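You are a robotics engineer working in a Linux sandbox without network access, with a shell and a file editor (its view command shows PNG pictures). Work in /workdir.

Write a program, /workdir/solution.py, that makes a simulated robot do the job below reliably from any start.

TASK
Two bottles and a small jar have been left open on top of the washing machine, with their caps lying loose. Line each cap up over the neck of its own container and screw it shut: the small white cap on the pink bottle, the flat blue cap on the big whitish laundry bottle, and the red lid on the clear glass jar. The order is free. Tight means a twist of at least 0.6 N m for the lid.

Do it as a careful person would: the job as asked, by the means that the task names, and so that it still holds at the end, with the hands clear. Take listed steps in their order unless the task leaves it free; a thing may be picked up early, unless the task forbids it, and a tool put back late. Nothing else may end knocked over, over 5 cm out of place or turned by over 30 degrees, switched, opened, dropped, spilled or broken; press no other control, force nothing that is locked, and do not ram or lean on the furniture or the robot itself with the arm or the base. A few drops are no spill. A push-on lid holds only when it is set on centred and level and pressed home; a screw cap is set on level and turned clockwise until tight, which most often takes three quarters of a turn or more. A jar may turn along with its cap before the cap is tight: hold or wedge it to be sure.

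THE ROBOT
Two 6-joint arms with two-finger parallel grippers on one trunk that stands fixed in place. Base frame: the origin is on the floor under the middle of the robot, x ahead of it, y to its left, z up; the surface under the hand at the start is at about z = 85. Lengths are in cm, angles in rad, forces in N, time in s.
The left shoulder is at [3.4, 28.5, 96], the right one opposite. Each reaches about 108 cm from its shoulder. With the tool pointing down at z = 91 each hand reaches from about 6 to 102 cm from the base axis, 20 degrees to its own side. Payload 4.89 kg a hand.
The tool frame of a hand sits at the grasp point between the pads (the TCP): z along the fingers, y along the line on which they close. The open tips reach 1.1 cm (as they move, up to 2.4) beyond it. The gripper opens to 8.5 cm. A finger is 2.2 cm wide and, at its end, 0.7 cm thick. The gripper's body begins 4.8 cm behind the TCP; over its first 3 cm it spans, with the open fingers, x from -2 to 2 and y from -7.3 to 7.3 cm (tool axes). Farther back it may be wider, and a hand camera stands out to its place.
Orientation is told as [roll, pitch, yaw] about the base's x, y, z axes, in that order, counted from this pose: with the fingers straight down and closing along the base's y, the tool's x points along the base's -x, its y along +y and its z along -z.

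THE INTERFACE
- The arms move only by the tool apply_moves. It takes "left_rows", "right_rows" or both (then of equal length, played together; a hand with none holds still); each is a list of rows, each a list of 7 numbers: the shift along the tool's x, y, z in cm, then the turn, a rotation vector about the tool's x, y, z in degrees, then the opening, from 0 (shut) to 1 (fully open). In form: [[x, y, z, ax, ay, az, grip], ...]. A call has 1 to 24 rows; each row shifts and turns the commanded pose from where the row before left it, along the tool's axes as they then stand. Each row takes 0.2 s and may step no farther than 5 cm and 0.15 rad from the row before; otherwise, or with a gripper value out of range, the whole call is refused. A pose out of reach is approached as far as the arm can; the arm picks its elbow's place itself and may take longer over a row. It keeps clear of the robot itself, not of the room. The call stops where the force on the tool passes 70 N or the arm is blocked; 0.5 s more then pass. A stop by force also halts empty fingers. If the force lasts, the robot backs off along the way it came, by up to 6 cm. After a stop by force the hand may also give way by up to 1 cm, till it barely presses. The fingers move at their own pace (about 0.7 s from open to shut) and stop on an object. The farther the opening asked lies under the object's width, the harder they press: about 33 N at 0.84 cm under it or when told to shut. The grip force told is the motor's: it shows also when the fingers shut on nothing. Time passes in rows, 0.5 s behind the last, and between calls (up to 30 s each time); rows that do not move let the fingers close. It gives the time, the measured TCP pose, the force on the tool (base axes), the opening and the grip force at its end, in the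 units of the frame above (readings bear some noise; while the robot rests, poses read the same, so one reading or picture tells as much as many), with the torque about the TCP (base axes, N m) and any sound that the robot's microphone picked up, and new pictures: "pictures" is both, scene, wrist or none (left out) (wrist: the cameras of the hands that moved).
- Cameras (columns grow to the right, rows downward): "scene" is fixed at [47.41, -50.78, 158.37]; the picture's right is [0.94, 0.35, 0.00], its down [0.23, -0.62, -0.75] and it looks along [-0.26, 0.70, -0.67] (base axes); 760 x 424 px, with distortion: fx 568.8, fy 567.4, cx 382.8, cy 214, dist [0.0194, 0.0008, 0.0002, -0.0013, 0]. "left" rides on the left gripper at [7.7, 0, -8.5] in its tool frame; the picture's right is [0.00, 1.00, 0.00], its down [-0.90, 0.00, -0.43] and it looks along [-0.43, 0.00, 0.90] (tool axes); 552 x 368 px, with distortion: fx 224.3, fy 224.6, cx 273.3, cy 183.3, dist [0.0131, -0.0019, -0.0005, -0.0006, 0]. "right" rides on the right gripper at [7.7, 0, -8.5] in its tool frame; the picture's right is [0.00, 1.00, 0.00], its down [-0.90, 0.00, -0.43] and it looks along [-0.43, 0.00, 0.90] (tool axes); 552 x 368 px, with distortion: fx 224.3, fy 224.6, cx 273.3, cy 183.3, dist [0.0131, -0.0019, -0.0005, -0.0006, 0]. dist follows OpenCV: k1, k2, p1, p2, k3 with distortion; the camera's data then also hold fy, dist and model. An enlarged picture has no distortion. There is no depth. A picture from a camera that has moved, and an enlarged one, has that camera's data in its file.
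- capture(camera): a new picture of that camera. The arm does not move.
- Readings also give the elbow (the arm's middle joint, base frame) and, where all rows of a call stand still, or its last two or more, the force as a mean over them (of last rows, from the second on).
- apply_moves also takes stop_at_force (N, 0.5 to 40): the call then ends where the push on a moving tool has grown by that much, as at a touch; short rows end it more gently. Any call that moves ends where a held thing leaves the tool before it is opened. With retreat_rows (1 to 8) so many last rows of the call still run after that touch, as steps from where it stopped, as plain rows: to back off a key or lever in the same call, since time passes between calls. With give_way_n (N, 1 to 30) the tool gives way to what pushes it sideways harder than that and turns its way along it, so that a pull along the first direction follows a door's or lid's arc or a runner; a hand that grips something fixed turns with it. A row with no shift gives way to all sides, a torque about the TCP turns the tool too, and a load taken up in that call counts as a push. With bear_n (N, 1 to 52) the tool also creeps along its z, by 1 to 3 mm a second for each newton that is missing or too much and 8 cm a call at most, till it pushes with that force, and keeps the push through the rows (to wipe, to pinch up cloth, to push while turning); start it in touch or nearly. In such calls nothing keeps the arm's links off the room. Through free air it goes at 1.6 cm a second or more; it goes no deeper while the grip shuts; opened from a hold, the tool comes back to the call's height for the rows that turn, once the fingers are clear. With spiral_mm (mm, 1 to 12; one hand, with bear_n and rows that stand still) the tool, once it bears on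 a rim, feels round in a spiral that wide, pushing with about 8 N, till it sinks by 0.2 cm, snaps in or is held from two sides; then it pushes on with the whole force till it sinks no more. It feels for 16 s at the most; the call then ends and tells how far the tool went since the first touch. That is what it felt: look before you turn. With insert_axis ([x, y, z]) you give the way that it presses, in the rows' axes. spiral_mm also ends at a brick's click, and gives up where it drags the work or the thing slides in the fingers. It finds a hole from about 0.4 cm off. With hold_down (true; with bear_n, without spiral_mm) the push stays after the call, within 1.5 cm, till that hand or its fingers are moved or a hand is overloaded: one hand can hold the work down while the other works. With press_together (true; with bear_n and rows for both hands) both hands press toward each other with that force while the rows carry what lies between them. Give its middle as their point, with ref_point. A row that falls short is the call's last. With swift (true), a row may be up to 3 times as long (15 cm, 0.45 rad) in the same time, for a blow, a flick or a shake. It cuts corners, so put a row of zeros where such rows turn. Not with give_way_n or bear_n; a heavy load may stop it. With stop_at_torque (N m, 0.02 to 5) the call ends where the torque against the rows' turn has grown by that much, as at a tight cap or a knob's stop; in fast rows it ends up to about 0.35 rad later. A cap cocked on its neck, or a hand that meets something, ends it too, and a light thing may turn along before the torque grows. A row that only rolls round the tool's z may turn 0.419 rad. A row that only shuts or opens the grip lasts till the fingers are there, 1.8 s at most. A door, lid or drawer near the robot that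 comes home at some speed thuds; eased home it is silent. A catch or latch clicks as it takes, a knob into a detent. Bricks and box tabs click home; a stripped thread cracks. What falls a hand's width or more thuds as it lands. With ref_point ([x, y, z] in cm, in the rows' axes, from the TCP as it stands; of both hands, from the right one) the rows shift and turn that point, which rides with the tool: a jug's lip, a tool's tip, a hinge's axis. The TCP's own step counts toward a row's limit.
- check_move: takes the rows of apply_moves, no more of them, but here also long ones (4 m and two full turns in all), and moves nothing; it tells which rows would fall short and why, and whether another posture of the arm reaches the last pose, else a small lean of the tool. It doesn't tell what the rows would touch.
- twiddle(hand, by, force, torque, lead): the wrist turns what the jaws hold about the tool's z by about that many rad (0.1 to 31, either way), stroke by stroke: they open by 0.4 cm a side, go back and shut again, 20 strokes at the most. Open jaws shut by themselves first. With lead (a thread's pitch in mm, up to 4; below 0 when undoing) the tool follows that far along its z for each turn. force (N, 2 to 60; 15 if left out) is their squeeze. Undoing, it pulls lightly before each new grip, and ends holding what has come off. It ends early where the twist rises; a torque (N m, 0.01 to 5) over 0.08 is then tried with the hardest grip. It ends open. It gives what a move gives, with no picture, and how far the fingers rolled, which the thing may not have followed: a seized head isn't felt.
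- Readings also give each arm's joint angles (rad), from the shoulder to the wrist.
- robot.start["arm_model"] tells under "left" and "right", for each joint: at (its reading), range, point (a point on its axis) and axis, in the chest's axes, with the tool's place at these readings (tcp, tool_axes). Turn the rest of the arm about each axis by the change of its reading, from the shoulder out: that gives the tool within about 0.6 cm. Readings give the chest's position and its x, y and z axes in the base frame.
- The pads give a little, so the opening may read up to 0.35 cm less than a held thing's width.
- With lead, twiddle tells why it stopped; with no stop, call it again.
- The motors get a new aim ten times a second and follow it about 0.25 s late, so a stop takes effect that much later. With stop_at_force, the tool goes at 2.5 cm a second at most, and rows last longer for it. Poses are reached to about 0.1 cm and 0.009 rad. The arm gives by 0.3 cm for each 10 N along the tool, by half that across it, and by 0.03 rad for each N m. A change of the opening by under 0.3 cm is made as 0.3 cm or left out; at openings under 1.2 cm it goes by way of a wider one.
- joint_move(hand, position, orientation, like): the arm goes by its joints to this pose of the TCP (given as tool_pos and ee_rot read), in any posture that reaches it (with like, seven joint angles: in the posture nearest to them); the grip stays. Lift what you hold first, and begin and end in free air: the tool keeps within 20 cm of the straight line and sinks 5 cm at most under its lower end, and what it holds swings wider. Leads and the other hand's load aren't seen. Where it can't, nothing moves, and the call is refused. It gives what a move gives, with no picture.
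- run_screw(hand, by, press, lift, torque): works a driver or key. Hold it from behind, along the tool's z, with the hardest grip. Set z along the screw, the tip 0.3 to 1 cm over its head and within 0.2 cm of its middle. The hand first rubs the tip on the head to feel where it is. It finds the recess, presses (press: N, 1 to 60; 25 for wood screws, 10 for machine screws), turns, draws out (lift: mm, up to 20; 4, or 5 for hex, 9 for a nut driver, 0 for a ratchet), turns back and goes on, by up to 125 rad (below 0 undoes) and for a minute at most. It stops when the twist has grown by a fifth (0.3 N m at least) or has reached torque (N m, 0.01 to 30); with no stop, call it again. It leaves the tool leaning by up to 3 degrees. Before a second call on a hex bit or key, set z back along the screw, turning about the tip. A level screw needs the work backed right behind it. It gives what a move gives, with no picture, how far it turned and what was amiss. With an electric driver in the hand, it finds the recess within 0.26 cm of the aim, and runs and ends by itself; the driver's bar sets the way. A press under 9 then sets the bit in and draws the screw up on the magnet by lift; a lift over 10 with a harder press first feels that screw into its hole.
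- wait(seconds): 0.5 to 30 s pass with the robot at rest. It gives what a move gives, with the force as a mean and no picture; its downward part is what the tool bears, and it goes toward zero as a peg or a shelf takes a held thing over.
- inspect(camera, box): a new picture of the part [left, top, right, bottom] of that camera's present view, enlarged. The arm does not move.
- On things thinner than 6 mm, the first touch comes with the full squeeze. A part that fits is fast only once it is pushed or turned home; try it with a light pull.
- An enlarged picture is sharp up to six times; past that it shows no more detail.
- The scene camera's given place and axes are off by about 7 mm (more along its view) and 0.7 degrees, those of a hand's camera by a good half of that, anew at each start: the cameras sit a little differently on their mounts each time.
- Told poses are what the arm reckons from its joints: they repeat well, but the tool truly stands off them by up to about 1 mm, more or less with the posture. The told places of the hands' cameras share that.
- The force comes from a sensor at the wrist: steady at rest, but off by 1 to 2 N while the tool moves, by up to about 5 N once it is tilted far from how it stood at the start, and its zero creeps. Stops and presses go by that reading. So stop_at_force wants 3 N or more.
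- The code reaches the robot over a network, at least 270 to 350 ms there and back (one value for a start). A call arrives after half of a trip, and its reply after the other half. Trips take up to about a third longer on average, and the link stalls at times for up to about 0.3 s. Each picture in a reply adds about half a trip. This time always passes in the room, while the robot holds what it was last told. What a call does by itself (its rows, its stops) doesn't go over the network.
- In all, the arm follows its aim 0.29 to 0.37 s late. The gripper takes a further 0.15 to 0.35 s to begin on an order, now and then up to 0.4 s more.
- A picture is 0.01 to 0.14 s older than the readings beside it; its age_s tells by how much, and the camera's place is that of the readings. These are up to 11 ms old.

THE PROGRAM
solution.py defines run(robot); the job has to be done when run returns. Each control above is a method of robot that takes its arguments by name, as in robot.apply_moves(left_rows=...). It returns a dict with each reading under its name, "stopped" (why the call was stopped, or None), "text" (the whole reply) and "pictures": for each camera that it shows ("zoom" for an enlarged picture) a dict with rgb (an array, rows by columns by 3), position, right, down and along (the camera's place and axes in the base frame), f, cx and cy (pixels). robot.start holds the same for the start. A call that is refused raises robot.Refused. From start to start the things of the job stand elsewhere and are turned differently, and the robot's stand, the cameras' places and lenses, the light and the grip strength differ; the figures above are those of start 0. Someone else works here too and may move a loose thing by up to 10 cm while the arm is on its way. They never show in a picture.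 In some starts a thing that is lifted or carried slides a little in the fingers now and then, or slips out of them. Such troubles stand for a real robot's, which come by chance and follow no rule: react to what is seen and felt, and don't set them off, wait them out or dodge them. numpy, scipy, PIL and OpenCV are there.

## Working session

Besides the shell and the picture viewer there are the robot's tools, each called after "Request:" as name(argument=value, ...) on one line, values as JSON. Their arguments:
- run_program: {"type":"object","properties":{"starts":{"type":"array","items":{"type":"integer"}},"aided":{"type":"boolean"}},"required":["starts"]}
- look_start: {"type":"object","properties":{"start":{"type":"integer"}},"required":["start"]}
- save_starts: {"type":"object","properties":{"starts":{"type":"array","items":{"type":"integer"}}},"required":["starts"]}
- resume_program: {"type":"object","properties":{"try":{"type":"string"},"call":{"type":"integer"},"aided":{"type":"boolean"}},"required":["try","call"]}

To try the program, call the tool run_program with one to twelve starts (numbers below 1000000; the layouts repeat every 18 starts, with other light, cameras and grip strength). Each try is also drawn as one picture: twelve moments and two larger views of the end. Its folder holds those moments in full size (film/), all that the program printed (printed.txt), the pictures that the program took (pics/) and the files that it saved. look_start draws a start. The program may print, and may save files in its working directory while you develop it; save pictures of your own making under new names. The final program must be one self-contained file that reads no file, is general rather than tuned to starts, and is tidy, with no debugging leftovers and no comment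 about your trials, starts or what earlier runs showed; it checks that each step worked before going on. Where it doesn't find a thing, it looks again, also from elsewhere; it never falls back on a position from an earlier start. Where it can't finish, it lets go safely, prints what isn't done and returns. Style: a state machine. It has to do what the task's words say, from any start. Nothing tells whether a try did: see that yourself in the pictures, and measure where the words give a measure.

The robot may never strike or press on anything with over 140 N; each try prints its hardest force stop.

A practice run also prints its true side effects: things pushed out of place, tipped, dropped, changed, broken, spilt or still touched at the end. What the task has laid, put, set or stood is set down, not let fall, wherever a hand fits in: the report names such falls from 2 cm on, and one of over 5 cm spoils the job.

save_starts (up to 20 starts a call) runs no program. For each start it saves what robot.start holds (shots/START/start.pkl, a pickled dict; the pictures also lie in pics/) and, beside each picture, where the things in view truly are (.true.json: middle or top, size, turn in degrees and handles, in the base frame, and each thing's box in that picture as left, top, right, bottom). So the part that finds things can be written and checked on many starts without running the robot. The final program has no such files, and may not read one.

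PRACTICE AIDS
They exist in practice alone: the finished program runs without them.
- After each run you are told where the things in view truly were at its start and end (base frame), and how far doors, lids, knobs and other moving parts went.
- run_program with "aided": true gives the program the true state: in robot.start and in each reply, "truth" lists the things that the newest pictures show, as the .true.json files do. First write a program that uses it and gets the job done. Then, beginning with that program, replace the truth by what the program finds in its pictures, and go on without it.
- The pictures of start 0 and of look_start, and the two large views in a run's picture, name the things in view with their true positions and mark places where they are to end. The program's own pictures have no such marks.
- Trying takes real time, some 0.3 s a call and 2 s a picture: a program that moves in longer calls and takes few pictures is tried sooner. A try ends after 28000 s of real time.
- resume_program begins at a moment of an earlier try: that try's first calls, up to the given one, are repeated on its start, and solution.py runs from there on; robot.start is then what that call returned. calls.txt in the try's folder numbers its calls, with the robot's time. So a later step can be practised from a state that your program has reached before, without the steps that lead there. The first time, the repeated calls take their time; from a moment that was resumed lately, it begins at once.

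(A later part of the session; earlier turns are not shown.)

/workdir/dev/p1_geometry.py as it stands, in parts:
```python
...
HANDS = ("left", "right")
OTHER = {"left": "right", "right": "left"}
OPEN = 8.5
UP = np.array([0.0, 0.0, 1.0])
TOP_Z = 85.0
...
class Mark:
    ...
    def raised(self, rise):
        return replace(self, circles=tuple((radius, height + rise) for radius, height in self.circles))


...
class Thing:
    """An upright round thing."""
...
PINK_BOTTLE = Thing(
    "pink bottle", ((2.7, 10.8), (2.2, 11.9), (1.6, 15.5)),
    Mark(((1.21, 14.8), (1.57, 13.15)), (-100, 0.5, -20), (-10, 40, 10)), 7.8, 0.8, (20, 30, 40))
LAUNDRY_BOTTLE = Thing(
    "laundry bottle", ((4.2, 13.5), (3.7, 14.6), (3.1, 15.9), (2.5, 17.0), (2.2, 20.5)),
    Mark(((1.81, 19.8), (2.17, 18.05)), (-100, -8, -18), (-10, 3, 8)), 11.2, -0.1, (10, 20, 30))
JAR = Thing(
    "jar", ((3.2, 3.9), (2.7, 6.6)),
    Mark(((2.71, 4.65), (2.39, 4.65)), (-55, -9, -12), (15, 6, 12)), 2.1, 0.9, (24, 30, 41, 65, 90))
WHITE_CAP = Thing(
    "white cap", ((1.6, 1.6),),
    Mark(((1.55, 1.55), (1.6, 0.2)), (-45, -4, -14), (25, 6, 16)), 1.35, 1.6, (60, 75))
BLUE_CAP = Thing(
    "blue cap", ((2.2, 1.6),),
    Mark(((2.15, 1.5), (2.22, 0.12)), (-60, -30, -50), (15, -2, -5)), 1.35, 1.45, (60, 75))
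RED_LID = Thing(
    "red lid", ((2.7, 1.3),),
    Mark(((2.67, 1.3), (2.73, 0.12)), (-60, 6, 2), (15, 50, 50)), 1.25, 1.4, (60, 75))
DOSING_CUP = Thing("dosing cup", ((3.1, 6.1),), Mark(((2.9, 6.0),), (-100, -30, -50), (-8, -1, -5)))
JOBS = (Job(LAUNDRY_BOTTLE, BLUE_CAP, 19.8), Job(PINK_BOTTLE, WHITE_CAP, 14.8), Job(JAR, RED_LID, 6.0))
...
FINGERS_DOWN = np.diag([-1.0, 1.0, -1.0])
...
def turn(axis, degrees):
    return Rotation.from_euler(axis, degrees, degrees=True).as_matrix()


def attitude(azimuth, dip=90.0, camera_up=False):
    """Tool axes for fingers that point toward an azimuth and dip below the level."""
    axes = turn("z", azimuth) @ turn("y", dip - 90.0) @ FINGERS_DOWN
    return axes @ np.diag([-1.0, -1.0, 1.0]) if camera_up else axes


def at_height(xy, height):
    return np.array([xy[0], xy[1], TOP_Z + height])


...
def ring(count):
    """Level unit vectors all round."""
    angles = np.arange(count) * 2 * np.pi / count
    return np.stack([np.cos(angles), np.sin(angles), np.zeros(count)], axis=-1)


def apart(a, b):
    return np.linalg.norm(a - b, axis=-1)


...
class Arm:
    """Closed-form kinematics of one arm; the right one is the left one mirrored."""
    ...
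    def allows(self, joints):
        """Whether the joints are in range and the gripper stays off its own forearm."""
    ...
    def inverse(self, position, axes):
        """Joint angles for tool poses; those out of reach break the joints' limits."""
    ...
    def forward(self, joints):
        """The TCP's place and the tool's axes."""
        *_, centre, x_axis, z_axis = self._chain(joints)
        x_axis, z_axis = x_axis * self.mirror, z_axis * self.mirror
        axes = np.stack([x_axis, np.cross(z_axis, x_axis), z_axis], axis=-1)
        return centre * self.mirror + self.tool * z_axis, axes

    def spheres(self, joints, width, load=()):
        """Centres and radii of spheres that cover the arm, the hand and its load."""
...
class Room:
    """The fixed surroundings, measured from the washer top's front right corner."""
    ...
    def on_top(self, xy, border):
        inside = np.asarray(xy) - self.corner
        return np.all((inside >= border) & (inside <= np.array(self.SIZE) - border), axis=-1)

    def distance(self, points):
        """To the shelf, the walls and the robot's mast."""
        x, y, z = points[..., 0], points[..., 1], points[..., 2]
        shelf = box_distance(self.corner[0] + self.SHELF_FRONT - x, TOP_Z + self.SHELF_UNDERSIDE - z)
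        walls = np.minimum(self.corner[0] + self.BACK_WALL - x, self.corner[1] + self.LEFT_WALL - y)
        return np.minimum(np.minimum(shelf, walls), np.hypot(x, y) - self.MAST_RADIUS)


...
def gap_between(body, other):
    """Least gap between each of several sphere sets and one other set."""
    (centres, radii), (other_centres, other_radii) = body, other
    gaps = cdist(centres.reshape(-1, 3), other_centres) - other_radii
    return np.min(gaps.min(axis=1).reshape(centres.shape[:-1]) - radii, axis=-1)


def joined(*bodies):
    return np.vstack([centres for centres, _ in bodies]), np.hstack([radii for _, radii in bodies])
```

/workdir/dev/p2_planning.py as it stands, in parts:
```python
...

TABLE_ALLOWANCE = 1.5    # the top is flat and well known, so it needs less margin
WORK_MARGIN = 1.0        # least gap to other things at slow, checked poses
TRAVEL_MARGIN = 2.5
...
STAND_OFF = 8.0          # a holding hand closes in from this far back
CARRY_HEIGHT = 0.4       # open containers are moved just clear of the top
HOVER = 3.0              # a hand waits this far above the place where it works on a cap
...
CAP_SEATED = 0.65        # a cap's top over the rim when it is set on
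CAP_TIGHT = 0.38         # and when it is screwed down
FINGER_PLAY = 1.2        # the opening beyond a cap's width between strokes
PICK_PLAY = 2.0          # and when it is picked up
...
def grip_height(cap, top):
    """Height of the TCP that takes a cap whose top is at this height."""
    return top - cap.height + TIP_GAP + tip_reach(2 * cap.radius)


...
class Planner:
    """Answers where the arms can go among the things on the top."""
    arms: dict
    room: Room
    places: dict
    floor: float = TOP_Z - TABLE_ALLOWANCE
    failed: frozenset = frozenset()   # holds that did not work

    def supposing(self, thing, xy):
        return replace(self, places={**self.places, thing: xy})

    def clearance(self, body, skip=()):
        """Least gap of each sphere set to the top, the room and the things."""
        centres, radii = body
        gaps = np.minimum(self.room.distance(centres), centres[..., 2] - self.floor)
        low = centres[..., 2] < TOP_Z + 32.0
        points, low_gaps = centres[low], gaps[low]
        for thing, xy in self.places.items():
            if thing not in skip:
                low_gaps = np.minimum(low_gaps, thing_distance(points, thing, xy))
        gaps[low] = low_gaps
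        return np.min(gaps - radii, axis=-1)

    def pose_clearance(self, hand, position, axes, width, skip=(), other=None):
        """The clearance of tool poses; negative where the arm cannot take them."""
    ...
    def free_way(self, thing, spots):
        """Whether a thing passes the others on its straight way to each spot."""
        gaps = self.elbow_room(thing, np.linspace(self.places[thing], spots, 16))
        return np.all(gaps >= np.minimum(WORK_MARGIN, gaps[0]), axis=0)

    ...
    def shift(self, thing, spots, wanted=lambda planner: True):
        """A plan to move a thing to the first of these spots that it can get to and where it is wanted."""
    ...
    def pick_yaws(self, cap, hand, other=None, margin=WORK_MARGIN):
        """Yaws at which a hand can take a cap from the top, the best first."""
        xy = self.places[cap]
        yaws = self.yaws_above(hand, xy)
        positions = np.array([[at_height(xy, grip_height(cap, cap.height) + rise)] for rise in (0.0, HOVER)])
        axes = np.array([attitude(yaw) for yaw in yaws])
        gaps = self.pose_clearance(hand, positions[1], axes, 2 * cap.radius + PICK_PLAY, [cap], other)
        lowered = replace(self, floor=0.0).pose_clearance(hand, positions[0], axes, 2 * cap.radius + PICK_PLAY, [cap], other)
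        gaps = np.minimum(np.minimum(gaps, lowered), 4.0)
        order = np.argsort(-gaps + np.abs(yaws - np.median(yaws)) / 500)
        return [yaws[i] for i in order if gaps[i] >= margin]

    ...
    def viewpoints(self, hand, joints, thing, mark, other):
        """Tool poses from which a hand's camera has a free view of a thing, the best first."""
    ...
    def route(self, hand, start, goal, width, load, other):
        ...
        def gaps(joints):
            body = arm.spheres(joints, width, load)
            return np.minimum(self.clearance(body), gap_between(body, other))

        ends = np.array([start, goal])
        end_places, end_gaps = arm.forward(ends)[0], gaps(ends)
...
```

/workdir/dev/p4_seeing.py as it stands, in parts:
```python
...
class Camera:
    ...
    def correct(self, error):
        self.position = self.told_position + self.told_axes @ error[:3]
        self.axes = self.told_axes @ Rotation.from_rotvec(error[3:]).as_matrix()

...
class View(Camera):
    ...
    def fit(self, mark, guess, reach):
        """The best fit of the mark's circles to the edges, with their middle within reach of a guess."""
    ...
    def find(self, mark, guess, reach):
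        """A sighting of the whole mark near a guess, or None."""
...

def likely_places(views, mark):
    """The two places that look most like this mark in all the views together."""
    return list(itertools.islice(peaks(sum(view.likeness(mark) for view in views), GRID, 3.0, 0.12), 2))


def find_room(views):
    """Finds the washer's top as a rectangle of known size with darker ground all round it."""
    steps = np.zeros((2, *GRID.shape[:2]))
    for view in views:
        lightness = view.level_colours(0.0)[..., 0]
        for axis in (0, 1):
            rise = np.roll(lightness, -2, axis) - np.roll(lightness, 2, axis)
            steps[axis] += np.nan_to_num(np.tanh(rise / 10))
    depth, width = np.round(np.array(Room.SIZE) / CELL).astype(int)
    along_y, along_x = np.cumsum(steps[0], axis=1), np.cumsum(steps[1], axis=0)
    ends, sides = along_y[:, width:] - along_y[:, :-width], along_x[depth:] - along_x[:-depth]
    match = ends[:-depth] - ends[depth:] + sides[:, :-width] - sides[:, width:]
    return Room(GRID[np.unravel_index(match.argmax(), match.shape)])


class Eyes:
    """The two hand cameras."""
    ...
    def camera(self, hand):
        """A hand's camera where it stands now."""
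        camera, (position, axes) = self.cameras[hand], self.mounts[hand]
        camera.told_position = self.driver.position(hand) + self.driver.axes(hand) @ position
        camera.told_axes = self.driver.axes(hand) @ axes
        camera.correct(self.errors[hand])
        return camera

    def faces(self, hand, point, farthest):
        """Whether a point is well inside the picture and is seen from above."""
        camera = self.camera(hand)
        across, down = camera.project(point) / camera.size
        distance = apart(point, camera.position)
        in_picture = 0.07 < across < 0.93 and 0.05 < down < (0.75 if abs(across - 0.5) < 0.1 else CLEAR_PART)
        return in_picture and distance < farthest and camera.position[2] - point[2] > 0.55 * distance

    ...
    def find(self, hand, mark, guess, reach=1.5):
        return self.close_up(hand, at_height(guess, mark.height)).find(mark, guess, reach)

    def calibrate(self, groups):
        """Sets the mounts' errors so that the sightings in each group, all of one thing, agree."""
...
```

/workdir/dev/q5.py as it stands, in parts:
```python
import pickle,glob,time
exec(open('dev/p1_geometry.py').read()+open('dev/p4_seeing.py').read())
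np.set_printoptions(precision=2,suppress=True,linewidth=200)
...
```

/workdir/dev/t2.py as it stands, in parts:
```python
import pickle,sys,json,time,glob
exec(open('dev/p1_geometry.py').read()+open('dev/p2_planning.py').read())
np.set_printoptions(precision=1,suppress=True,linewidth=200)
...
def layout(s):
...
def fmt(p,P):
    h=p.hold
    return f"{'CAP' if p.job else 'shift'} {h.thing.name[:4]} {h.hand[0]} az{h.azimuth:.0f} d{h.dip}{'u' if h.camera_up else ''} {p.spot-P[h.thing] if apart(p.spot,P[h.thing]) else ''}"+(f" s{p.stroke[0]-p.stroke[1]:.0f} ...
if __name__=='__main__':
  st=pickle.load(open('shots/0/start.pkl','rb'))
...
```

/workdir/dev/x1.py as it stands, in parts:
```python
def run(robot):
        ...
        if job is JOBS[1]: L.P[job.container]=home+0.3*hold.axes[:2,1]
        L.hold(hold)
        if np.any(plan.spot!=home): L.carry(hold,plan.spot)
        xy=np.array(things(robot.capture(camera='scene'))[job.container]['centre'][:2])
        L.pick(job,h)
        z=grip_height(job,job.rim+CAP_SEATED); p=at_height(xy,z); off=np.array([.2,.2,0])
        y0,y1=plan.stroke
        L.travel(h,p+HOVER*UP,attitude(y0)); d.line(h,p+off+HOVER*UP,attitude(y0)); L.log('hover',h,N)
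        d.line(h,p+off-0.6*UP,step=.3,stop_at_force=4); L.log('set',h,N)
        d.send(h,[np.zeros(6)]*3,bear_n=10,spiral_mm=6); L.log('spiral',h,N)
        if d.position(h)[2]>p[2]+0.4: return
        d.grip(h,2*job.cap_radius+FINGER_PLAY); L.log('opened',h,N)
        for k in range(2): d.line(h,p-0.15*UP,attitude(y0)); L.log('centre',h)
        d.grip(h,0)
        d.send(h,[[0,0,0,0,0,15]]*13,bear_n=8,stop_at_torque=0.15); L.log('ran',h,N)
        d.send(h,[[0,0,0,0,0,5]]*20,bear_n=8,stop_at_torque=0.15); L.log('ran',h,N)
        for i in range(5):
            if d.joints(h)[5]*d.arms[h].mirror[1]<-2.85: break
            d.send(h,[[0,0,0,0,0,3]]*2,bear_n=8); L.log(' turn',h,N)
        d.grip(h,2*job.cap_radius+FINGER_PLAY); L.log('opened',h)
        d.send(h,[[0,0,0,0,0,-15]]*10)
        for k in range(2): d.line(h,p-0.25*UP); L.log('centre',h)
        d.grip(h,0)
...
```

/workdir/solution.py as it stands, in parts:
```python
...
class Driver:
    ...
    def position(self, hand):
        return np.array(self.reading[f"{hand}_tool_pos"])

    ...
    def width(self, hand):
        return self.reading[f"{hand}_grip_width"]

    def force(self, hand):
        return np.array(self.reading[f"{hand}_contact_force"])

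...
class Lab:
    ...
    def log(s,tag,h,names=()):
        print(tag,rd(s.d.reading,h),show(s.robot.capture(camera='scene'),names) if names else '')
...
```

```bash
cd /workdir && python3 - <<'E'
s=open('dev/p2_planning.py').read()
s=s.replace("TABLE_ALLOWANCE = 1.5    # the top is flat and well known, so it needs less margin\n","TABLE_OVERLAP = 0.5      # the spheres that cover a hand stand out from it by this much\n")
s=s.replace("    floor: float = TOP_Z - TABLE_ALLOWANCE\n","")
s=s.replace('''        """Least gap of each sphere set to the top, the room and the things."""
        centres, radii = body
        gaps = np.minimum(self.room.distance(centres), centres[..., 2] - self.floor)
''','''        """Least gap of each sphere set to the room and the things; negative if it reaches into the top."""
        centres, radii = body
        gaps = np.where(centres[..., 2] - radii > TOP_Z - TABLE_OVERLAP, self.room.distance(centres), -10.0)
''')
s=s.replace('''        gaps = self.pose_clearance(hand, positions[1], axes, 2 * cap.radius + PICK_PLAY, [cap], other)
        lowered = replace(self, floor=0.0).pose_clearance(hand, positions[0], axes, 2 * cap.radius + PICK_PLAY, [cap], other)
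        gaps = np.minimum(np.minimum(gaps, lowered), 4.0)
        order = np.argsort(-gaps + np''','''        gaps = self.pose_clearance(hand, positions, axes, 2 * cap.radius + PICK_PLAY, [cap], other).min(axis=0)
        order = np.argsort(-np.minimum(gaps, 4.0) + np''')
s=s.replace('''            return np.minimum(self.clearance(body), gap_between(body, other))

        ends''','''            above_top = np.min(body[0][..., 2] - body[1], axis=-1) - TOP_Z
            return np.min([self.clearance(body), gap_between(body, other), above_top + 1.0], axis=0)

        ends''')
open('dev/p2_planning.py','w').write(s)
E
cat > dev/p3_driver.py <<'E'


# ---------------------------------------------------------------------- moving

class Trouble(Exception):
    """A step did not work out."""


class Driver:
    """Turns tool poses into the robot's rows and keeps its latest readings."""

    def __init__(self, robot):
        self.robot = robot
        self.reading = robot.start
        self.arms = {hand: Arm(hand, robot.start) for hand in HANDS}
        self.opening = {hand: OPEN for hand in HANDS}

    def position(self, hand):
        return np.array(self.reading[f"{hand}_tool_pos"])

    def axes(self, hand):
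        return Rotation.from_euler("xyz", self.reading[f"{hand}_ee_rot"]).as_matrix() @ FINGERS_DOWN

    def joints(self, hand):
        return self.arms[hand].inverse(self.position(hand), self.axes(hand))

    def width(self, hand):
        return self.reading[f"{hand}_grip_width"]

    def twist(self, hand):
        """The torque with which the work resists a clockwise turn."""
        return self.reading[f"{hand}_torque"][2]

    def body(self, hand):
        return self.arms[hand].spheres(self.joints(hand), self.width(hand))

    def holds(self, hand, thing):
        return self.opening[hand] == 0 and abs(self.width(hand) + 0.15 - 2 * thing.radius) < 0.55

    def send(self, hand, rows, **options):
        """Plays rows of shift and turn; tells why they were stopped, if they were."""
        grip = self.opening[hand] / OPEN
        rows = [[*map(float, row), grip] for row in rows]
        for first in range(0, len(rows), 24):
            self.reading = self.robot.apply_moves(**{f"{hand}_rows": rows[first:first + 24]}, **options)
            if self.reading["stopped"]:
                return self.reading["stopped"]
        return None

    def follow(self, hand, positions, attitudes, **options):
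        position, axes, rows = self.position(hand), self.axes(hand), []
        for next_position, next_axes in zip(positions, attitudes):
            spin = Rotation.from_matrix(axes.T @ next_axes).as_rotvec(degrees=True)
            rows.append([*axes.T @ (next_position - position), *spin])
            position, axes = next_position, next_axes
        return self.send(hand, rows, **options)

    def line(self, hand, position, axes, step=2.0, **options):
        """A straight move in steps of at most this length."""
        start, start_axes = self.position(hand), self.axes(hand)
        spin = Rotation.from_matrix(start_axes.T @ axes).as_rotvec()
        count = int(max(apart(position, start) / step, np.linalg.norm(spin) / 0.12)) + 1
        parts = np.arange(1, count + 1)[:, None] / count
        attitudes = start_axes @ Rotation.from_rotvec(parts * spin).as_matrix()
        return self.follow(hand, start + parts * (position - start), attitudes, **options)

    def miss(self, hand, position, axes):
        """How far a hand is from a pose, a radian counting as 12 cm."""
        return max(apart(self.position(hand), position), 12 * Rotation.from_matrix(self.axes(hand).T @ axes).magnitude())

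    def check_arrival(self, hand, position, axes, stopped):
        if stopped or self.miss(hand, position, axes) > 0.9:
            raise Trouble(f"the {hand} hand did not get to its place ({stopped or 'it fell short'})")

    def move(self, hand, position, axes, **options):
        """A straight move that has to arrive."""
        self.check_arrival(hand, position, axes, self.line(hand, position, axes, **options))

    def settle(self, hand, position, axes):
        """A short move, made good until it ends within a fraction of a millimetre."""
        for _ in range(2):
            if self.miss(hand, position, axes) > 0.07:
                self.move(hand, position, axes, step=1.0)

    def along(self, hand, route):
        """Follows a route of joint angles, pausing at its corners."""
        arm, fine = self.arms[hand], np.linspace(0, 1, 200)
        for start, end in zip(route, route[1:]):
            positions, attitudes = arm.forward(start + fine[:, None] * (end - start))
            spins = Rotation.from_matrix(np.swapaxes(attitudes[:-1], 1, 2) @ attitudes[1:]).magnitude()
            effort = np.cumsum(np.maximum(apart(positions[1:], positions[:-1]) / 3.0, spins / 0.13) + 1e-9)
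            count = int(effort[-1]) + 1
            parts = np.interp(np.arange(1, count + 1) / count, effort / effort[-1], fine[1:])
            positions, attitudes = arm.forward(start + parts[:, None] * (end - start))
            self.check_arrival(hand, positions[-1], attitudes[-1], self.follow(hand, positions, attitudes))

    def grip(self, hand, opening):
        if opening != self.opening[hand]:
            self.opening[hand] = opening
            self.send(hand, [np.zeros(6)])

    def clasp(self, hand, thing):
        self.grip(hand, 0.0)
        if not self.holds(hand, thing):
            raise Trouble(f"the {hand} hand closed to {self.width(hand)} cm, not on the {thing.name}")
E
cat > dev/p5_machine.py <<'E'


# ----------------------------------------------------------- the state machine

# Poses to look over the top from, as (hand, TCP, azimuth, dip); each hand waits at its first.
LOOKOUTS = (
    ("right", (28, -26, 124), 35, 70),
    ("left", (28, 36, 124), -30, 70),
    ("left", (42, 22, 128), -85, 78),
    ("left", (42, 2, 126), 80, 80),
    ("right", (42, -2, 128), 85, 78),
    ("right", (42, 16, 126), -80, 80),
    ("right", (40, 8, 126), 0, 74),
    ("left", (40, 10, 122), 0, 90),
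    ("left", (46, 0, 116), -20, 62),
    ("right", (46, 20, 116), 20, 62),
)
CALIBRATION_LOOKOUTS = 6

# Until it has been seen, the room is taken to be tight and the whole top to be full of things.
TIGHT_ROOM = Room(np.array([23.0, -23.0]))
FULL_TOP = {Thing("anything", ((40.0, 22.0),), None): np.array([66.0, 10.0])}

SNUG_TWIST = 0.25    # a cap is run down quickly until it resists by this much
TIGHT_TWIST = 0.78   # and is then turned slowly until it resists by this much
LEAST_TWIST = 0.62   # enough where the fingers slip before that
MOST_TROUBLES = 12
MOST_SHIFTS = 8


class State(Enum):
    SURVEY = auto()
    CHOOSE = auto()
    HOLD = auto()
    CARRY = auto()
    FETCH = auto()
    SET_ON = auto()
    RUN_DOWN = auto()
    TIGHTEN = auto()
    LET_GO = auto()
    RECOVER = auto()
    DONE = auto()


class Capper:
    """Each state is a method that does one step, checks it and names the next state."""

    def __init__(self, robot):
        self.driver = Driver(robot)
        self.eyes = Eyes(self.driver)
        self.room = None
        self.places = {}       # where the things on the top stand
        self.capped = set()    # jobs whose cap sits on its neck
        self.tight = set()
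        self.moves = []        # (thing, place) for what is to be put back, the last first
        self.ways_out = {}     # for a hand in close quarters: the opening and the pose to leave by
        self.failed = set()
        self.troubles = self.shifts = 0
        self.plan = None
        self.cap_depth = 0.0   # of the held cap's top under the TCP
        self.turned = 0.0      # degrees, since the cap was set on

    def run(self):
        state = State.SURVEY
        while state is not State.DONE:
            try:
                state = getattr(self, state.name.lower())()
            except (Trouble, self.driver.robot.Refused) as trouble:
                print(f"{state.name.lower()}: {trouble}")
                self.troubles += 1
                state = State.RECOVER if self.troubles <= MOST_TROUBLES + 2 else State.DONE
        for job in JOBS:
            if job not in self.tight:
                print(f"Not done: the {job.cap.name} is not screwed tight on the {job.container.name}.")
        for thing, _ in self.moves:
            print(f"Not done: the {thing.name} is not back in its place.")

    # ---- helpers

    def planner(self):
        return Planner(self.driver.arms, self.room or TIGHT_ROOM, self.places or FULL_TOP, frozenset(self.failed))

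    def mark(self, thing):
        """What shows of a thing from above: of a shut container, its cap."""
        for job in self.capped:
            if job.container == thing:
                return job.cap.mark.raised(job.rim + CAP_TIGHT - job.cap.height)
        return thing.mark

    def travel(self, hand, position, axes, cap=None):
        driver = self.driver
        if driver.miss(hand, position, axes) < 0.5:
            return
        load = [np.array([(0, 0, self.cap_depth + cap.height / 2, 0.9)]) + np.pad((cap.radius - 0.8) * ring(8), ((0, 0), (0, 1)))] if cap else []
        route = self.planner().route(hand, driver.joints(hand), driver.arms[hand].inverse(position, axes),
                                     driver.width(hand), load, driver.body(OTHER[hand]))
        if route is None:
            raise Trouble(f"there is no free way for the {hand} hand")
        driver.along(hand, route)

    def go_to_lookout(self, hand, position, azimuth, dip):
        self.travel(hand, np.array(position, float), attitude(azimuth, dip))
        self.driver.grip(hand, OPEN)

    def park(self, hand):
        self.go_to_lookout(*next(lookout for lookout in LOOKOUTS if lookout[0] == hand))

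    def release(self, hand):
        """Opens a hand that is in close quarters and backs it out."""
        if hand in self.ways_out:
            opening, position, axes = self.ways_out[hand]
            self.driver.grip(hand, opening)
            self.driver.move(hand, position, axes, step=1.2)
            del self.ways_out[hand]

    def sight(self, hand, thing, farthest=34.0):
        """Where a hand's camera sees a thing near its known place; None if it does not."""
        mark, xy = self.mark(thing), self.places[thing]
        sighting = self.eyes.faces(hand, at_height(xy, mark.height), farthest) and self.eyes.find(hand, mark, xy)
        return sighting.xy if sighting else None

    def locate(self, thing, leeway=1.0):
        """Measures the place of the thing that is held or about to be; the free hand moves to see it."""
        driver, hold, hand = self.driver, self.plan.hold, self.plan.turner
        planner = self.planner()
        holder = joined(driver.body(hold.hand), *(planner.body(hold.hand, hold.position(xy), hold.axes, OPEN)
                                                  for xy in (self.places[thing], self.plan.spot)))

        def sightings():
            yield self.sight(hold.hand, thing)
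            yield self.sight(hand, thing)
            for pose in planner.viewpoints(hand, driver.joints(hand), thing, self.mark(thing), holder)[:4:3]:
                self.travel(hand, *pose)
                yield self.sight(hand, thing, farthest=60.0)

        xy = next((xy for xy in sightings() if xy is not None), None)
        if xy is None or apart(xy, self.places[thing]) > leeway:
            raise Trouble(f"the {thing.name} is not where it was")
        self.places[thing] = xy

    def take_to(self, spot):
        """Moves the held thing to a spot, just clear of the top, and lets it stand there by itself."""
        driver, hold = self.driver, self.plan.hold
        start = driver.position(hold.hand)
        end = start + np.append(spot - self.places[hold.thing], 0.0)
        try:
            driver.move(hold.hand, start + CARRY_HEIGHT * UP, hold.axes, step=0.2)
            driver.move(hold.hand, end + CARRY_HEIGHT * UP, hold.axes, step=0.9)
        finally:
            end = np.append(driver.position(hold.hand)[:2], start[2])
            self.places[hold.thing] = self.places[hold.thing] + (end - start)[:2]
            self.ways_out[hold.hand] = hold.opening, end - STAND_OFF * hold.axes[:, 2], hold.axes
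            driver.line(hold.hand, end, hold.axes, step=0.2)
        if not driver.holds(hold.hand, hold.thing):
            raise Trouble(f"the {hold.thing.name} slipped out of the fingers")
        driver.grip(hold.hand, hold.opening)

    def stroke(self, step, twist):
        """Grips the cap afresh and turns it clockwise; tells whether it resisted by this twist."""
        driver, job, hand = self.driver, self.plan.job, self.plan.turner
        first, last = self.plan.stroke
        top = max(job.rim + CAP_SEATED - self.turned / 900, job.rim + CAP_TIGHT)
        position, axes = at_height(self.places[job.container], grip_height(job.cap, top)), attitude(first)
        driver.grip(hand, 2 * job.cap.radius + FINGER_PLAY)
        driver.along(hand, [driver.joints(hand), driver.arms[hand].inverse(position, axes)])
        driver.settle(hand, position, axes)
        driver.clasp(hand, job.cap)
        before = driver.joints(hand)[5]
        rows = [(0, 0, 0, 0, 0, step)] * min(24, int((first - last) / step))
        stopped = driver.send(hand, rows, bear_n=8, stop_at_torque=twist)
        self.turned += np.degrees(abs(driver.joints(hand)[5] - before))
        self.ways_out[hand] = 2 * job.cap.radius + FINGER_PLAY, position + HOVER * UP, driver.axes(hand)
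        if stopped and "torque" not in stopped:
            raise Trouble(f"the {job.cap.name} could not be turned ({stopped})")
        if not driver.holds(self.plan.hold.hand, job.container):
            raise Trouble(f"the {job.container.name} is no longer held")
        return bool(stopped)

    # ---- the states

    def survey(self):
        """Looks from one lookout after another until each thing's place is confirmed."""
        if self.troubles > MOST_TROUBLES:
            return State.DONE
        things = [DOSING_CUP, *(job.container for job in JOBS), *(job.cap for job in JOBS if job not in self.capped)]
        known, self.places = self.places, {}
        views, groups = [], {thing: [] for thing in things}
        found = {}
        try:
            for hand, *lookout in LOOKOUTS:
                self.park(OTHER[hand])
                self.go_to_lookout(hand, *lookout)
                views.append(self.eyes.overview(hand))
                calibrating = self.room is None and len(views) <= CALIBRATION_LOOKOUTS
                for thing in things:
                    if thing not in found or calibrating and thing != DOSING_CUP:
                        group = self.search(hand, thing, views, groups[thing], known.get(thing))
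                        if group:
                            found[thing] = group
                if calibrating and len(views) == CALIBRATION_LOOKOUTS:
                    self.eyes.calibrate(list(found.values()))
                    for view in views:
                        view.correct(self.eyes.errors[view.hand])
                    self.room = find_room(views)
                if self.room and len(found) == len(things):
                    break
            for hand in HANDS:
                self.park(hand)
        finally:
            self.places = known
        self.places = {thing: np.median([sighting.xy for sighting in group], axis=0) for thing, group in found.items()}
        for thing in things:
            if thing not in found:
                print(f"The {thing.name} is not to be seen.")
        return State.CHOOSE

    def search(self, hand, thing, views, sightings, known):
        """Looks closely at a thing's likely places; gives the sightings that confirm one, if any do."""
        mark = self.mark(thing)
        guesses = [sighting.xy for sighting in sightings[-1:]] + ([] if known is None else [known])
        for peak in likely_places(views, mark):
            if all(apart(peak, guess) > 2.0 for guess in guesses):
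                guesses.append(peak)
        for guess in guesses[:3]:
            sighting = self.eyes.faces(hand, at_height(guess, mark.height), 75.0) and self.eyes.find(hand, mark, guess, 2.5)
            if sighting:
                sightings.append(sighting)
                group = [other for other in sightings if apart(other.xy, sighting.xy) < 2.0]
                if len({other.camera.told_position.tobytes() for other in group}) > 1 or known is not None and apart(known, sighting.xy) < 0.8:
                    return group
        return None

    def choose(self):
        """Plans to shut a container; else to make room for that; else to put something back."""
        planner = self.planner()
        jobs = [job for job in JOBS if job not in self.tight and job.container in self.places
                and (job in self.capped or job.cap in self.places)]
        self.moves = [(thing, xy) for thing, xy in self.moves if thing in self.places]
        self.plan = next(filter(None, map(planner.capping, jobs)), None)
        if not self.plan and self.shifts < MOST_SHIFTS:
            self.plan = next(filter(None, map(planner.make_room, jobs)), None)
            self.shifts += bool(self.plan)
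        self.putting_back = not self.plan
        for move in list(self.moves) if not self.plan else ():
            thing, xy = move
            if apart(self.places[thing], xy) < 2.0:
                self.moves = [other for other in self.moves if other is not move]
                continue
            spots = xy + np.vstack([(0, 0), *(distance * ring(8)[:, :2] for distance in (0.8, 1.6))])
            self.plan = planner.shift(thing, spots[planner.free_way(thing, spots)])
            if self.plan:
                break
        return State.HOLD if self.plan else State.DONE

    def hold(self):
        """Takes hold of the plan's thing from the side."""
        driver, hold = self.driver, self.plan.hold
        self.failed.add(hold)
        self.travel(hold.hand, hold.position(self.places[hold.thing], STAND_OFF), hold.axes)
        driver.grip(hold.hand, hold.opening)
        self.locate(hold.thing)
        xy = self.places[hold.thing]
        driver.settle(hold.hand, hold.position(xy, STAND_OFF), hold.axes)
        self.ways_out[hold.hand] = hold.opening, hold.position(xy, STAND_OFF), hold.axes
        driver.move(hold.hand, hold.position(xy), hold.axes, step=0.5, stop_at_force=12)
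        driver.clasp(hold.hand, hold.thing)
        self.failed.discard(hold)
        return State.CARRY

    def carry(self):
        """Moves the held thing to the plan's spot, if it is to stand elsewhere."""
        plan, thing = self.plan, self.plan.hold.thing
        self.origin = self.places[thing]
        if apart(plan.spot, self.origin) > 1.5:
            if not self.putting_back:
                self.moves.insert(0, (thing, self.origin))
            self.take_to(plan.spot)
        if not plan.job:
            return State.LET_GO
        self.driver.clasp(plan.hold.hand, thing)
        self.locate(thing, leeway=1.3)
        return State.SET_ON if plan.job in self.capped else State.FETCH

    def fetch(self):
        """Picks the loose cap up from above."""
        driver, cap, hand = self.driver, self.plan.job.cap, self.plan.turner
        yaws = self.planner().pick_yaws(cap, hand, driver.body(OTHER[hand]), margin=WORK_MARGIN / 2)
        if not yaws:
            raise Trouble(f"there is no room to pick the {cap.name} up")
        axes, height = attitude(yaws[0]), grip_height(cap, cap.height)
        driver.grip(hand, 2 * cap.radius + PICK_PLAY)
        self.travel(hand, at_height(self.places[cap], height + HOVER), axes)
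        xy = self.sight(hand, cap)
        if xy is None or apart(xy, self.places[cap]) > 1.0:
            raise Trouble(f"the {cap.name} is not where it was")
        self.places[cap] = xy
        driver.settle(hand, at_height(xy, height + HOVER), axes)
        self.ways_out[hand] = driver.opening[hand], at_height(xy, height + HOVER), axes
        driver.move(hand, at_height(xy, height), axes, step=0.5, stop_at_force=8)
        driver.clasp(hand, cap)
        self.cap_depth = driver.position(hand)[2] - TOP_Z - cap.height
        del self.places[cap]
        _, *pose = self.ways_out.pop(hand)
        driver.move(hand, *pose, step=1.0)
        return State.SET_ON

    def set_on(self):
        """Lines the cap up over its neck and sets it on."""
        driver, job, hand = self.driver, self.plan.job, self.plan.turner
        cap, axes, xy = job.cap, attitude(self.plan.stroke[0]), self.places[job.container]
        seat = TOP_Z + job.rim + CAP_SEATED + self.cap_depth
        hover = at_height(xy, grip_height(cap, job.rim + CAP_SEATED) + HOVER)
        if job in self.capped:
            driver.grip(hand, 2 * cap.radius + FINGER_PLAY)
            self.travel(hand, hover, axes)
            driver.settle(hand, hover, axes)
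            self.ways_out[hand] = 2 * cap.radius + FINGER_PLAY, hover, axes
            return State.RUN_DOWN
        self.travel(hand, hover, axes, cap)
        position = driver.position(hand)
        view = self.eyes.close_up(hand, position - 2.6 * UP, span=3.8)
        held = view.find(cap.mark.raised(position[2] - self.cap_depth - TOP_Z - cap.height), position[:2], 1.2)
        neck = view.fit(job.container.mark, xy, 0.4)
        if not held:
            raise Trouble(f"the {cap.name} does not lie level in the fingers")
        if neck.cover > 0.2 and apart(neck.xy, xy) < 0.4:
            xy = self.places[job.container] = neck.xy
        target = np.append(position[:2] + xy - held.xy, seat)
        driver.settle(hand, target + 1.6 * UP, axes)
        driver.line(hand, target - 0.5 * UP, axes, step=0.3, stop_at_force=4)
        if driver.position(hand)[2] > seat + 0.3:
            driver.send(hand, [np.zeros(6)] * 3, bear_n=10, spiral_mm=6)
        if driver.position(hand)[2] > seat + 0.5 or not driver.holds(hand, cap):
            driver.line(hand, hover, axes)
            raise Trouble(f"the {cap.name} did not go onto the neck")
        self.capped.add(job)
        self.turned = 0.0
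        self.ways_out[hand] = 2 * cap.radius + FINGER_PLAY, hover, axes
        return State.RUN_DOWN

    def run_down(self):
        """Turns the cap, a stroke at a time, until it begins to resist."""
        if self.stroke(7.5, SNUG_TWIST):
            return State.TIGHTEN
        if self.turned > 1100:
            raise Trouble(f"the {self.plan.job.cap.name} turns without taking hold")
        return State.RUN_DOWN

    def tighten(self):
        """Turns the cap slowly until it is tight."""
        if self.stroke(3.0, TIGHT_TWIST) or self.driver.twist(self.plan.turner) >= LEAST_TWIST:
            self.tight.add(self.plan.job)
            return State.LET_GO
        if self.turned > 1100:
            raise Trouble(f"the {self.plan.job.cap.name} does not get tight")
        return State.TIGHTEN

    def let_go(self):
        """Takes both hands away; a container that was moved to be shut is put back first."""
        plan, thing = self.plan, self.plan.hold.thing
        self.release(plan.turner)
        self.park(plan.turner)
        if plan.job and apart(self.places[thing], self.origin) > 2.0:
            self.take_to(self.origin)
        self.release(plan.hold.hand)
        self.park(plan.hold.hand)
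        return State.SURVEY

    def recover(self):
        """Sets down what is held and takes the hands away, to look and plan afresh."""
        hands = (self.plan.turner, self.plan.hold.hand) if self.plan else HANDS
        for hand in hands:
            self.release(hand)
        for hand in hands:
            self.park(hand)
        return State.SURVEY


def run(robot):
    Capper(robot).run()
E
cat > dev/build.sh <<'E'
#!/bin/bash
cd /workdir; cat dev/p1_geometry.py dev/p2_planning.py dev/p3_driver.py dev/p4_seeing.py dev/p5_machine.py "$@" > solution.py
E
chmod +x dev/build.sh
cat > dev/fake.py <<'E'
"""kinematic stand-in for the robot, to exercise planning and the state machine"""
import pickle,sys,json,time,glob,types
src=''.join(open(f'dev/{n}.py').read() for n in ('p1_geometry','p2_planning','p3_driver','p4_seeing','p5_machine'))
exec(src)
exec('NM='+open('dev/t2.py').read().split('NM=')[1].split("if __name__")[0])
np.set_printoptions(precision=1,suppress=True,linewidth=200)
class Fake:
    class Refused(Exception): pass
    def __init__(s,st,P,corner):
        s.start={k:v for k,v in st.items()}; s.P=dict(P); s.room=Room(corner); s.t=0; s.calls=0; s.pics=0
        s.pos={h:np.array(st[h+'_tool_pos']) for h in HANDS}; s.R={h:Rotation.from_euler('xyz',st[h+'_ee_rot']).as_matrix()@FINGERS_DOWN for h in HANDS}
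        s.w={h:8.5 for h in HANDS}; s.held={h:None for h in HANDS}; s.z={t:0. for t in P}; s.turn={}; s.on={}
        s.arms={h:Arm(h,st) for h in HANDS}; s.worst=(9,None); s.far={t:0 for t in P}
    def reply(s,stop=None):
        r={'stopped':stop,'time':s.t,'text':''}
        for h in HANDS:
            r[h+'_tool_pos']=s.pos[h].copy(); r[h+'_ee_rot']=Rotation.from_matrix(s.R[h]@FINGERS_DOWN).as_euler('xyz'); r[h+'_grip_width']=round(s.w[h],2); r[h+'_torque']=[0,0,0]; r[h+'_contact_force']=[0,0,0]
        return r
    def apply_moves(s,left_rows=None,right_rows=None,**o):
        h='left' if left_rows else 'right'; s.calls+=1; s.t+=0.9
        for row in left_rows or right_rows:
            s.t+=0.2; d=s.R[h]@row[:3]; assert np.linalg.norm(d)<=5
            assert np.linalg.norm(row[3:6])<=(24 if row[3]==row[4]==0 else 8.6),row
            t=s.held[h]; job=next((j for j in JOBS if j.cap==t),None)
            if job and apart(s.P[t],s.P[job.container])<0.3 and s.z[t]+d[2]<job.rim+CAP_SEATED-t.height and 'stop_at_force' in o:
                s.on[t]=job; return s.reply('the force changed')
            s.pos[h]=s.pos[h]+d; s.R[h]=s.R[h]@Rotation.from_rotvec(row[3:6],degrees=True).as_matrix()
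            if t: 
                s.P[t]=s.P[t]+d[:2]; s.z[t]+=d[2]
                for c,j in s.on.items():
                    if j.container==t: s.P[c]=s.P[t]
            if t in s.on and 'stop_at_torque' in o:
                s.turn[t]=s.turn.get(t,0)+row[5]
                if (s.turn[t]-250)*0.04>o['stop_at_torque']: return s.reply('the torque grew')
            if row[6]==0:
                if not t:
                    near=[q for q in s.P if apart(s.P[q],s.pos[h][:2])<2.0 and 0<s.pos[h][2]-TOP_Z-s.z[q]<q.height+1.5]
                    t=s.held[h]=max(near,key=lambda q:s.z[q]) if near else None
                s.w[h]=2*t.radius-.1 if t else 0
            else: s.held[h]=None; s.w[h]=row[6]*8.5
            j=s.arms[h].inverse(s.pos[h],s.R[h]); b=s.arms[h].spheres(j,s.w[h]); g=OTHER[h]
            skip=[q for q in s.P if apart(s.P[q],s.pos[h][:2])<9.5 and (s.z[q]>0.1 or q in s.skip()) or s.z[q]>0.1]
            gap=min(Planner(s.arms,s.room,s.P).clearance(b,skip),gap_between(b,s.arms[g].spheres(s.arms[g].inverse(s.pos[g],s.R[g]),s.w[g]))+0.7)
            if not s.arms[h].allows(j): gap=min(gap,0.111)
            if gap<s.worst[0]: s.worst=(round(float(gap),2),s.where())
        return s.reply()
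def trial(st,P,corner,verbose=False):
    F=Fake(st,P,corner); C=Capper(F); log=[]
    F.skip=lambda:[C.plan.hold.thing,C.plan.job and C.plan.job.cap] if C.plan else []
    F.where=lambda:C.cur
    E=C.eyes; rng=np.random.default_rng(1)
    def thing_of(mark):
        for t in F.P:
            if t.mark.circles[0][0]==mark.circles[0][0] and t.mark.least==mark.least and abs(t.mark.height+F.z[t]-mark.height)<1: return t
    def sighting(hand,mark,guess,reach):
        t=thing_of(mark)
        if t and apart(F.P[t],guess)<reach: return types.SimpleNamespace(xy=F.P[t]+rng.normal(0,.03,2),cover=1,scale=1,camera=types.SimpleNamespace(told_position=F.pos[hand].copy()))
    def close_up(hand,point,span=0):
        F.pics+=1; F.t+=.6; return types.SimpleNamespace(find=lambda *a:sighting(hand,*a),fit=lambda *a:sighting(hand,*a))
    def overview(hand):
        F.pics+=1; F.t+=.6
        return types.SimpleNamespace(hand=hand,correct=lambda e:0,seen=[t for t in F.P if E.faces(hand,at_height(F.P[t],t.mark.height+F.z[t]),99)])
    E.close_up=close_up; E.overview=overview; E.calibrate=lambda g:log.append('cal'+''.join(str(len(x)) for x in g))
    g=globals(); g['find_room']=lambda v:Room(corner); g['likely_places']=lambda views,mark:[F.P[thing_of(mark)]] if any(thing_of(mark) in v.seen for v in views) else []
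    for stt in State:
        n=stt.name.lower()
        if hasattr(C,n):
            def wrap(f=getattr(C,n),n=n):
                C.cur=n; r=f()
                if n=='choose' and C.plan: log.append(fmt(C.plan,C.places))
                return r
            setattr(C,n,wrap)
    t=time.time(); C.run()
    return f"{len(C.tight)} t={F.t:.0f} calls={F.calls} pics={F.pics} worst={F.worst} off={max(apart(F.P[q],P[q]) for q in (JAR,PINK_BOTTLE,LAUNDRY_BOTTLE)):.1f} cpu={time.time()-t:.0f}"+(' '+' | '.join(log) if verbose or len(C.tight)<3 else ' '+log[0]+' n=%d'%(len(log)-1))
def random_layout(seed):
    rng=np.random.default_rng(seed); off=np.array([rng.choice([0,0,0,5]),rng.choice([-5,0,5])]); c=np.array([26,-18])+off
    while True:
        x=rng.uniform(30,48.5); y=rng.uniform(-6,5)
        P={DOSING_CUP:np.array([70.,-8])+off,RED_LID:np.array([max(x-1,c[0]+3),y-10]),WHITE_CAP:np.array([max(x,c[0]+4),y+3]),BLUE_CAP:np.array([max(x,c[0]+4),y+18])}
        P[LAUNDRY_BOTTLE]=rng.uniform([46,-13],[61,5]); P[JAR]=rng.uniform([43,-1],[65,21]); P[PINK_BOTTLE]=rng.uniform([43,8],[65,32])
        if seed%2:
            t=list(P)[rng.integers(1,7)]; P[t]=P[t]+rng.uniform(4,10)*ring(36)[rng.integers(36),:2]
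        if all(apart(P[a],P[b])>a.radius+b.radius+(2 if min(a.height,b.height)<2 else 3) for a in P for b in P if a!=b) and all(Room(c).on_top(P[a],2) for a in P): return P,c
if __name__=='__main__':
    for s in map(int,[a for a in sys.argv[1:] if a!='v']):
        st=pickle.load(open(f'shots/{s%18}/start.pkl','rb'))
        P,c=layout(s) if s<18 else random_layout(s)
        print(s,trial(st,P,c,'v' in sys.argv),flush=True)
E
cat > dev/both.sh <<'E'
#!/bin/bash
# usage: both.sh first last
cd /workdir; export OMP_NUM_THREADS=1 OPENBLAS_NUM_THREADS=1
python3 dev/fake.py $3 $(seq $1 2 $2) > v/o1.txt 2>&1 & python3 dev/fake.py $3 $(seq $(($1+1)) 2 $2) > v/o2.txt 2>&1; wait; cat v/o1.txt v/o2.txt | cut -c1-400
E
chmod +x dev/both.sh; dev/both.sh 0 17
```

```text
hold: there is no free way for the right hand
hold: there is no free way for the right hand
hold: there is no free way for the right hand
hold: there is no free way for the right hand
hold: the jar is not where it was
0 3 t=534 calls=194 pics=135 worst=(-4.46, 'survey') off=0.1 cpu=24 cal6664254 n=10
2 3 t=559 calls=210 pics=104 worst=(-4.49, 'survey') off=0.1 cpu=8 cal6665222 n=6
hold: the jar is not where it was
4 3 t=523 calls=182 pics=102 worst=(-4.48, 'survey') off=0.1 cpu=9 cal665532 n=6
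6 3 t=415 calls=162 pics=76 worst=(-4.51, 'survey') off=0.1 cpu=8 cal6664252 n=3
set_on: there is no free way for the left hand
The red lid is not to be seen.
The red lid is not to be seen.
hold: the laundry bottle is not where it was
The red lid is not to be seen.
hold: the laundry bottle is not where it was
The red lid is not to be seen.
hold: the laundry bottle is not where it was
The red lid is not to be seen.
The red lid is not to be seen.
The red lid is not to be seen.
Not done: the red lid is not screwed tight on the jar.
8 2 t=1029 calls=319 pics=194 worst=(-4.47, 'survey') off=0.1 cpu=24 cal664544 | CAP laun r az60 d10u [-3.  0.] s330 | CAP pink l az-30 d30 [-13.2   4.8] s330 | shift pink l az-38 d40 [-16.9   6.2] | shift laun l az-45 d30 [-6.6  2.4] | shift jar r az-82 d65u [ -9.  -15.6] | CAP jar r az60 d24u  s60 | shift jar r az-82 d65u [ 8.9 15.6] | shift laun l az-45 d30 [ 6.6 -2.4] | shift laun l az-38 d30 
hold: the jar is not where it was
10 3 t=589 calls=212 pics=109 worst=(-4.51, 'survey') off=0.1 cpu=9 cal666523 n=6
12 3 t=368 calls=142 pics=74 worst=(-4.49, 'survey') off=0.0 cpu=9 cal6665243 n=3
hold: the jar is not where it was
14 3 t=529 calls=189 pics=102 worst=(-4.47, 'survey') off=0.1 cpu=8 cal6624552 n=6
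hold: the jar is not where it was
16 3 t=581 calls=199 pics=107 worst=(-4.47, 'survey') off=0.1 cpu=9 cal6665222 n=6
hold: the jar is not where it was
1 3 t=486 calls=178 pics=97 worst=(-4.45, 'survey') off=0.0 cpu=10 cal6665242 n=6
fetch: there is no free way for the left hand
hold: the jar is not where it was
hold: the pink bottle is not where it was
hold: the pink bottle is not where it was
hold: the laundry bottle is not where it was
hold: the laundry bottle is not where it was
hold: the laundry bottle is not where it was
hold: the laundry bottle is not where it was
hold: the laundry bottle is not where it was
hold: the laundry bottle is not where it was
hold: the laundry bottle is not where it was
3 3 t=912 calls=323 pics=199 worst=(-6.18, 'hold') off=0.1 cpu=23 cal664554 n=19
5 3 t=415 calls=152 pics=74 worst=(-4.45, 'survey') off=0.1 cpu=6 cal6665222 n=3
7 3 t=545 calls=207 pics=109 worst=(-4.52, 'survey') off=0.1 cpu=18 cal664554 n=7
9 3 t=408 calls=156 pics=83 worst=(-4.51, 'survey') off=0.0 cpu=9 cal6664244 n=4
11 3 t=369 calls=148 pics=70 worst=(-4.5, 'survey') off=0.0 cpu=7 cal6664252 n=3
13 3 t=464 calls=172 pics=83 worst=(-4.46, 'survey') off=0.1 cpu=8 cal666425 n=3
15 3 t=369 calls=147 pics=74 worst=(-4.47, 'survey') off=0.0 cpu=7 cal6664244 n=3
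17 3 t=392 calls=158 pics=73 worst=(-4.52, 'survey') off=0.0 cpu=7 cal6664243 n=3
```

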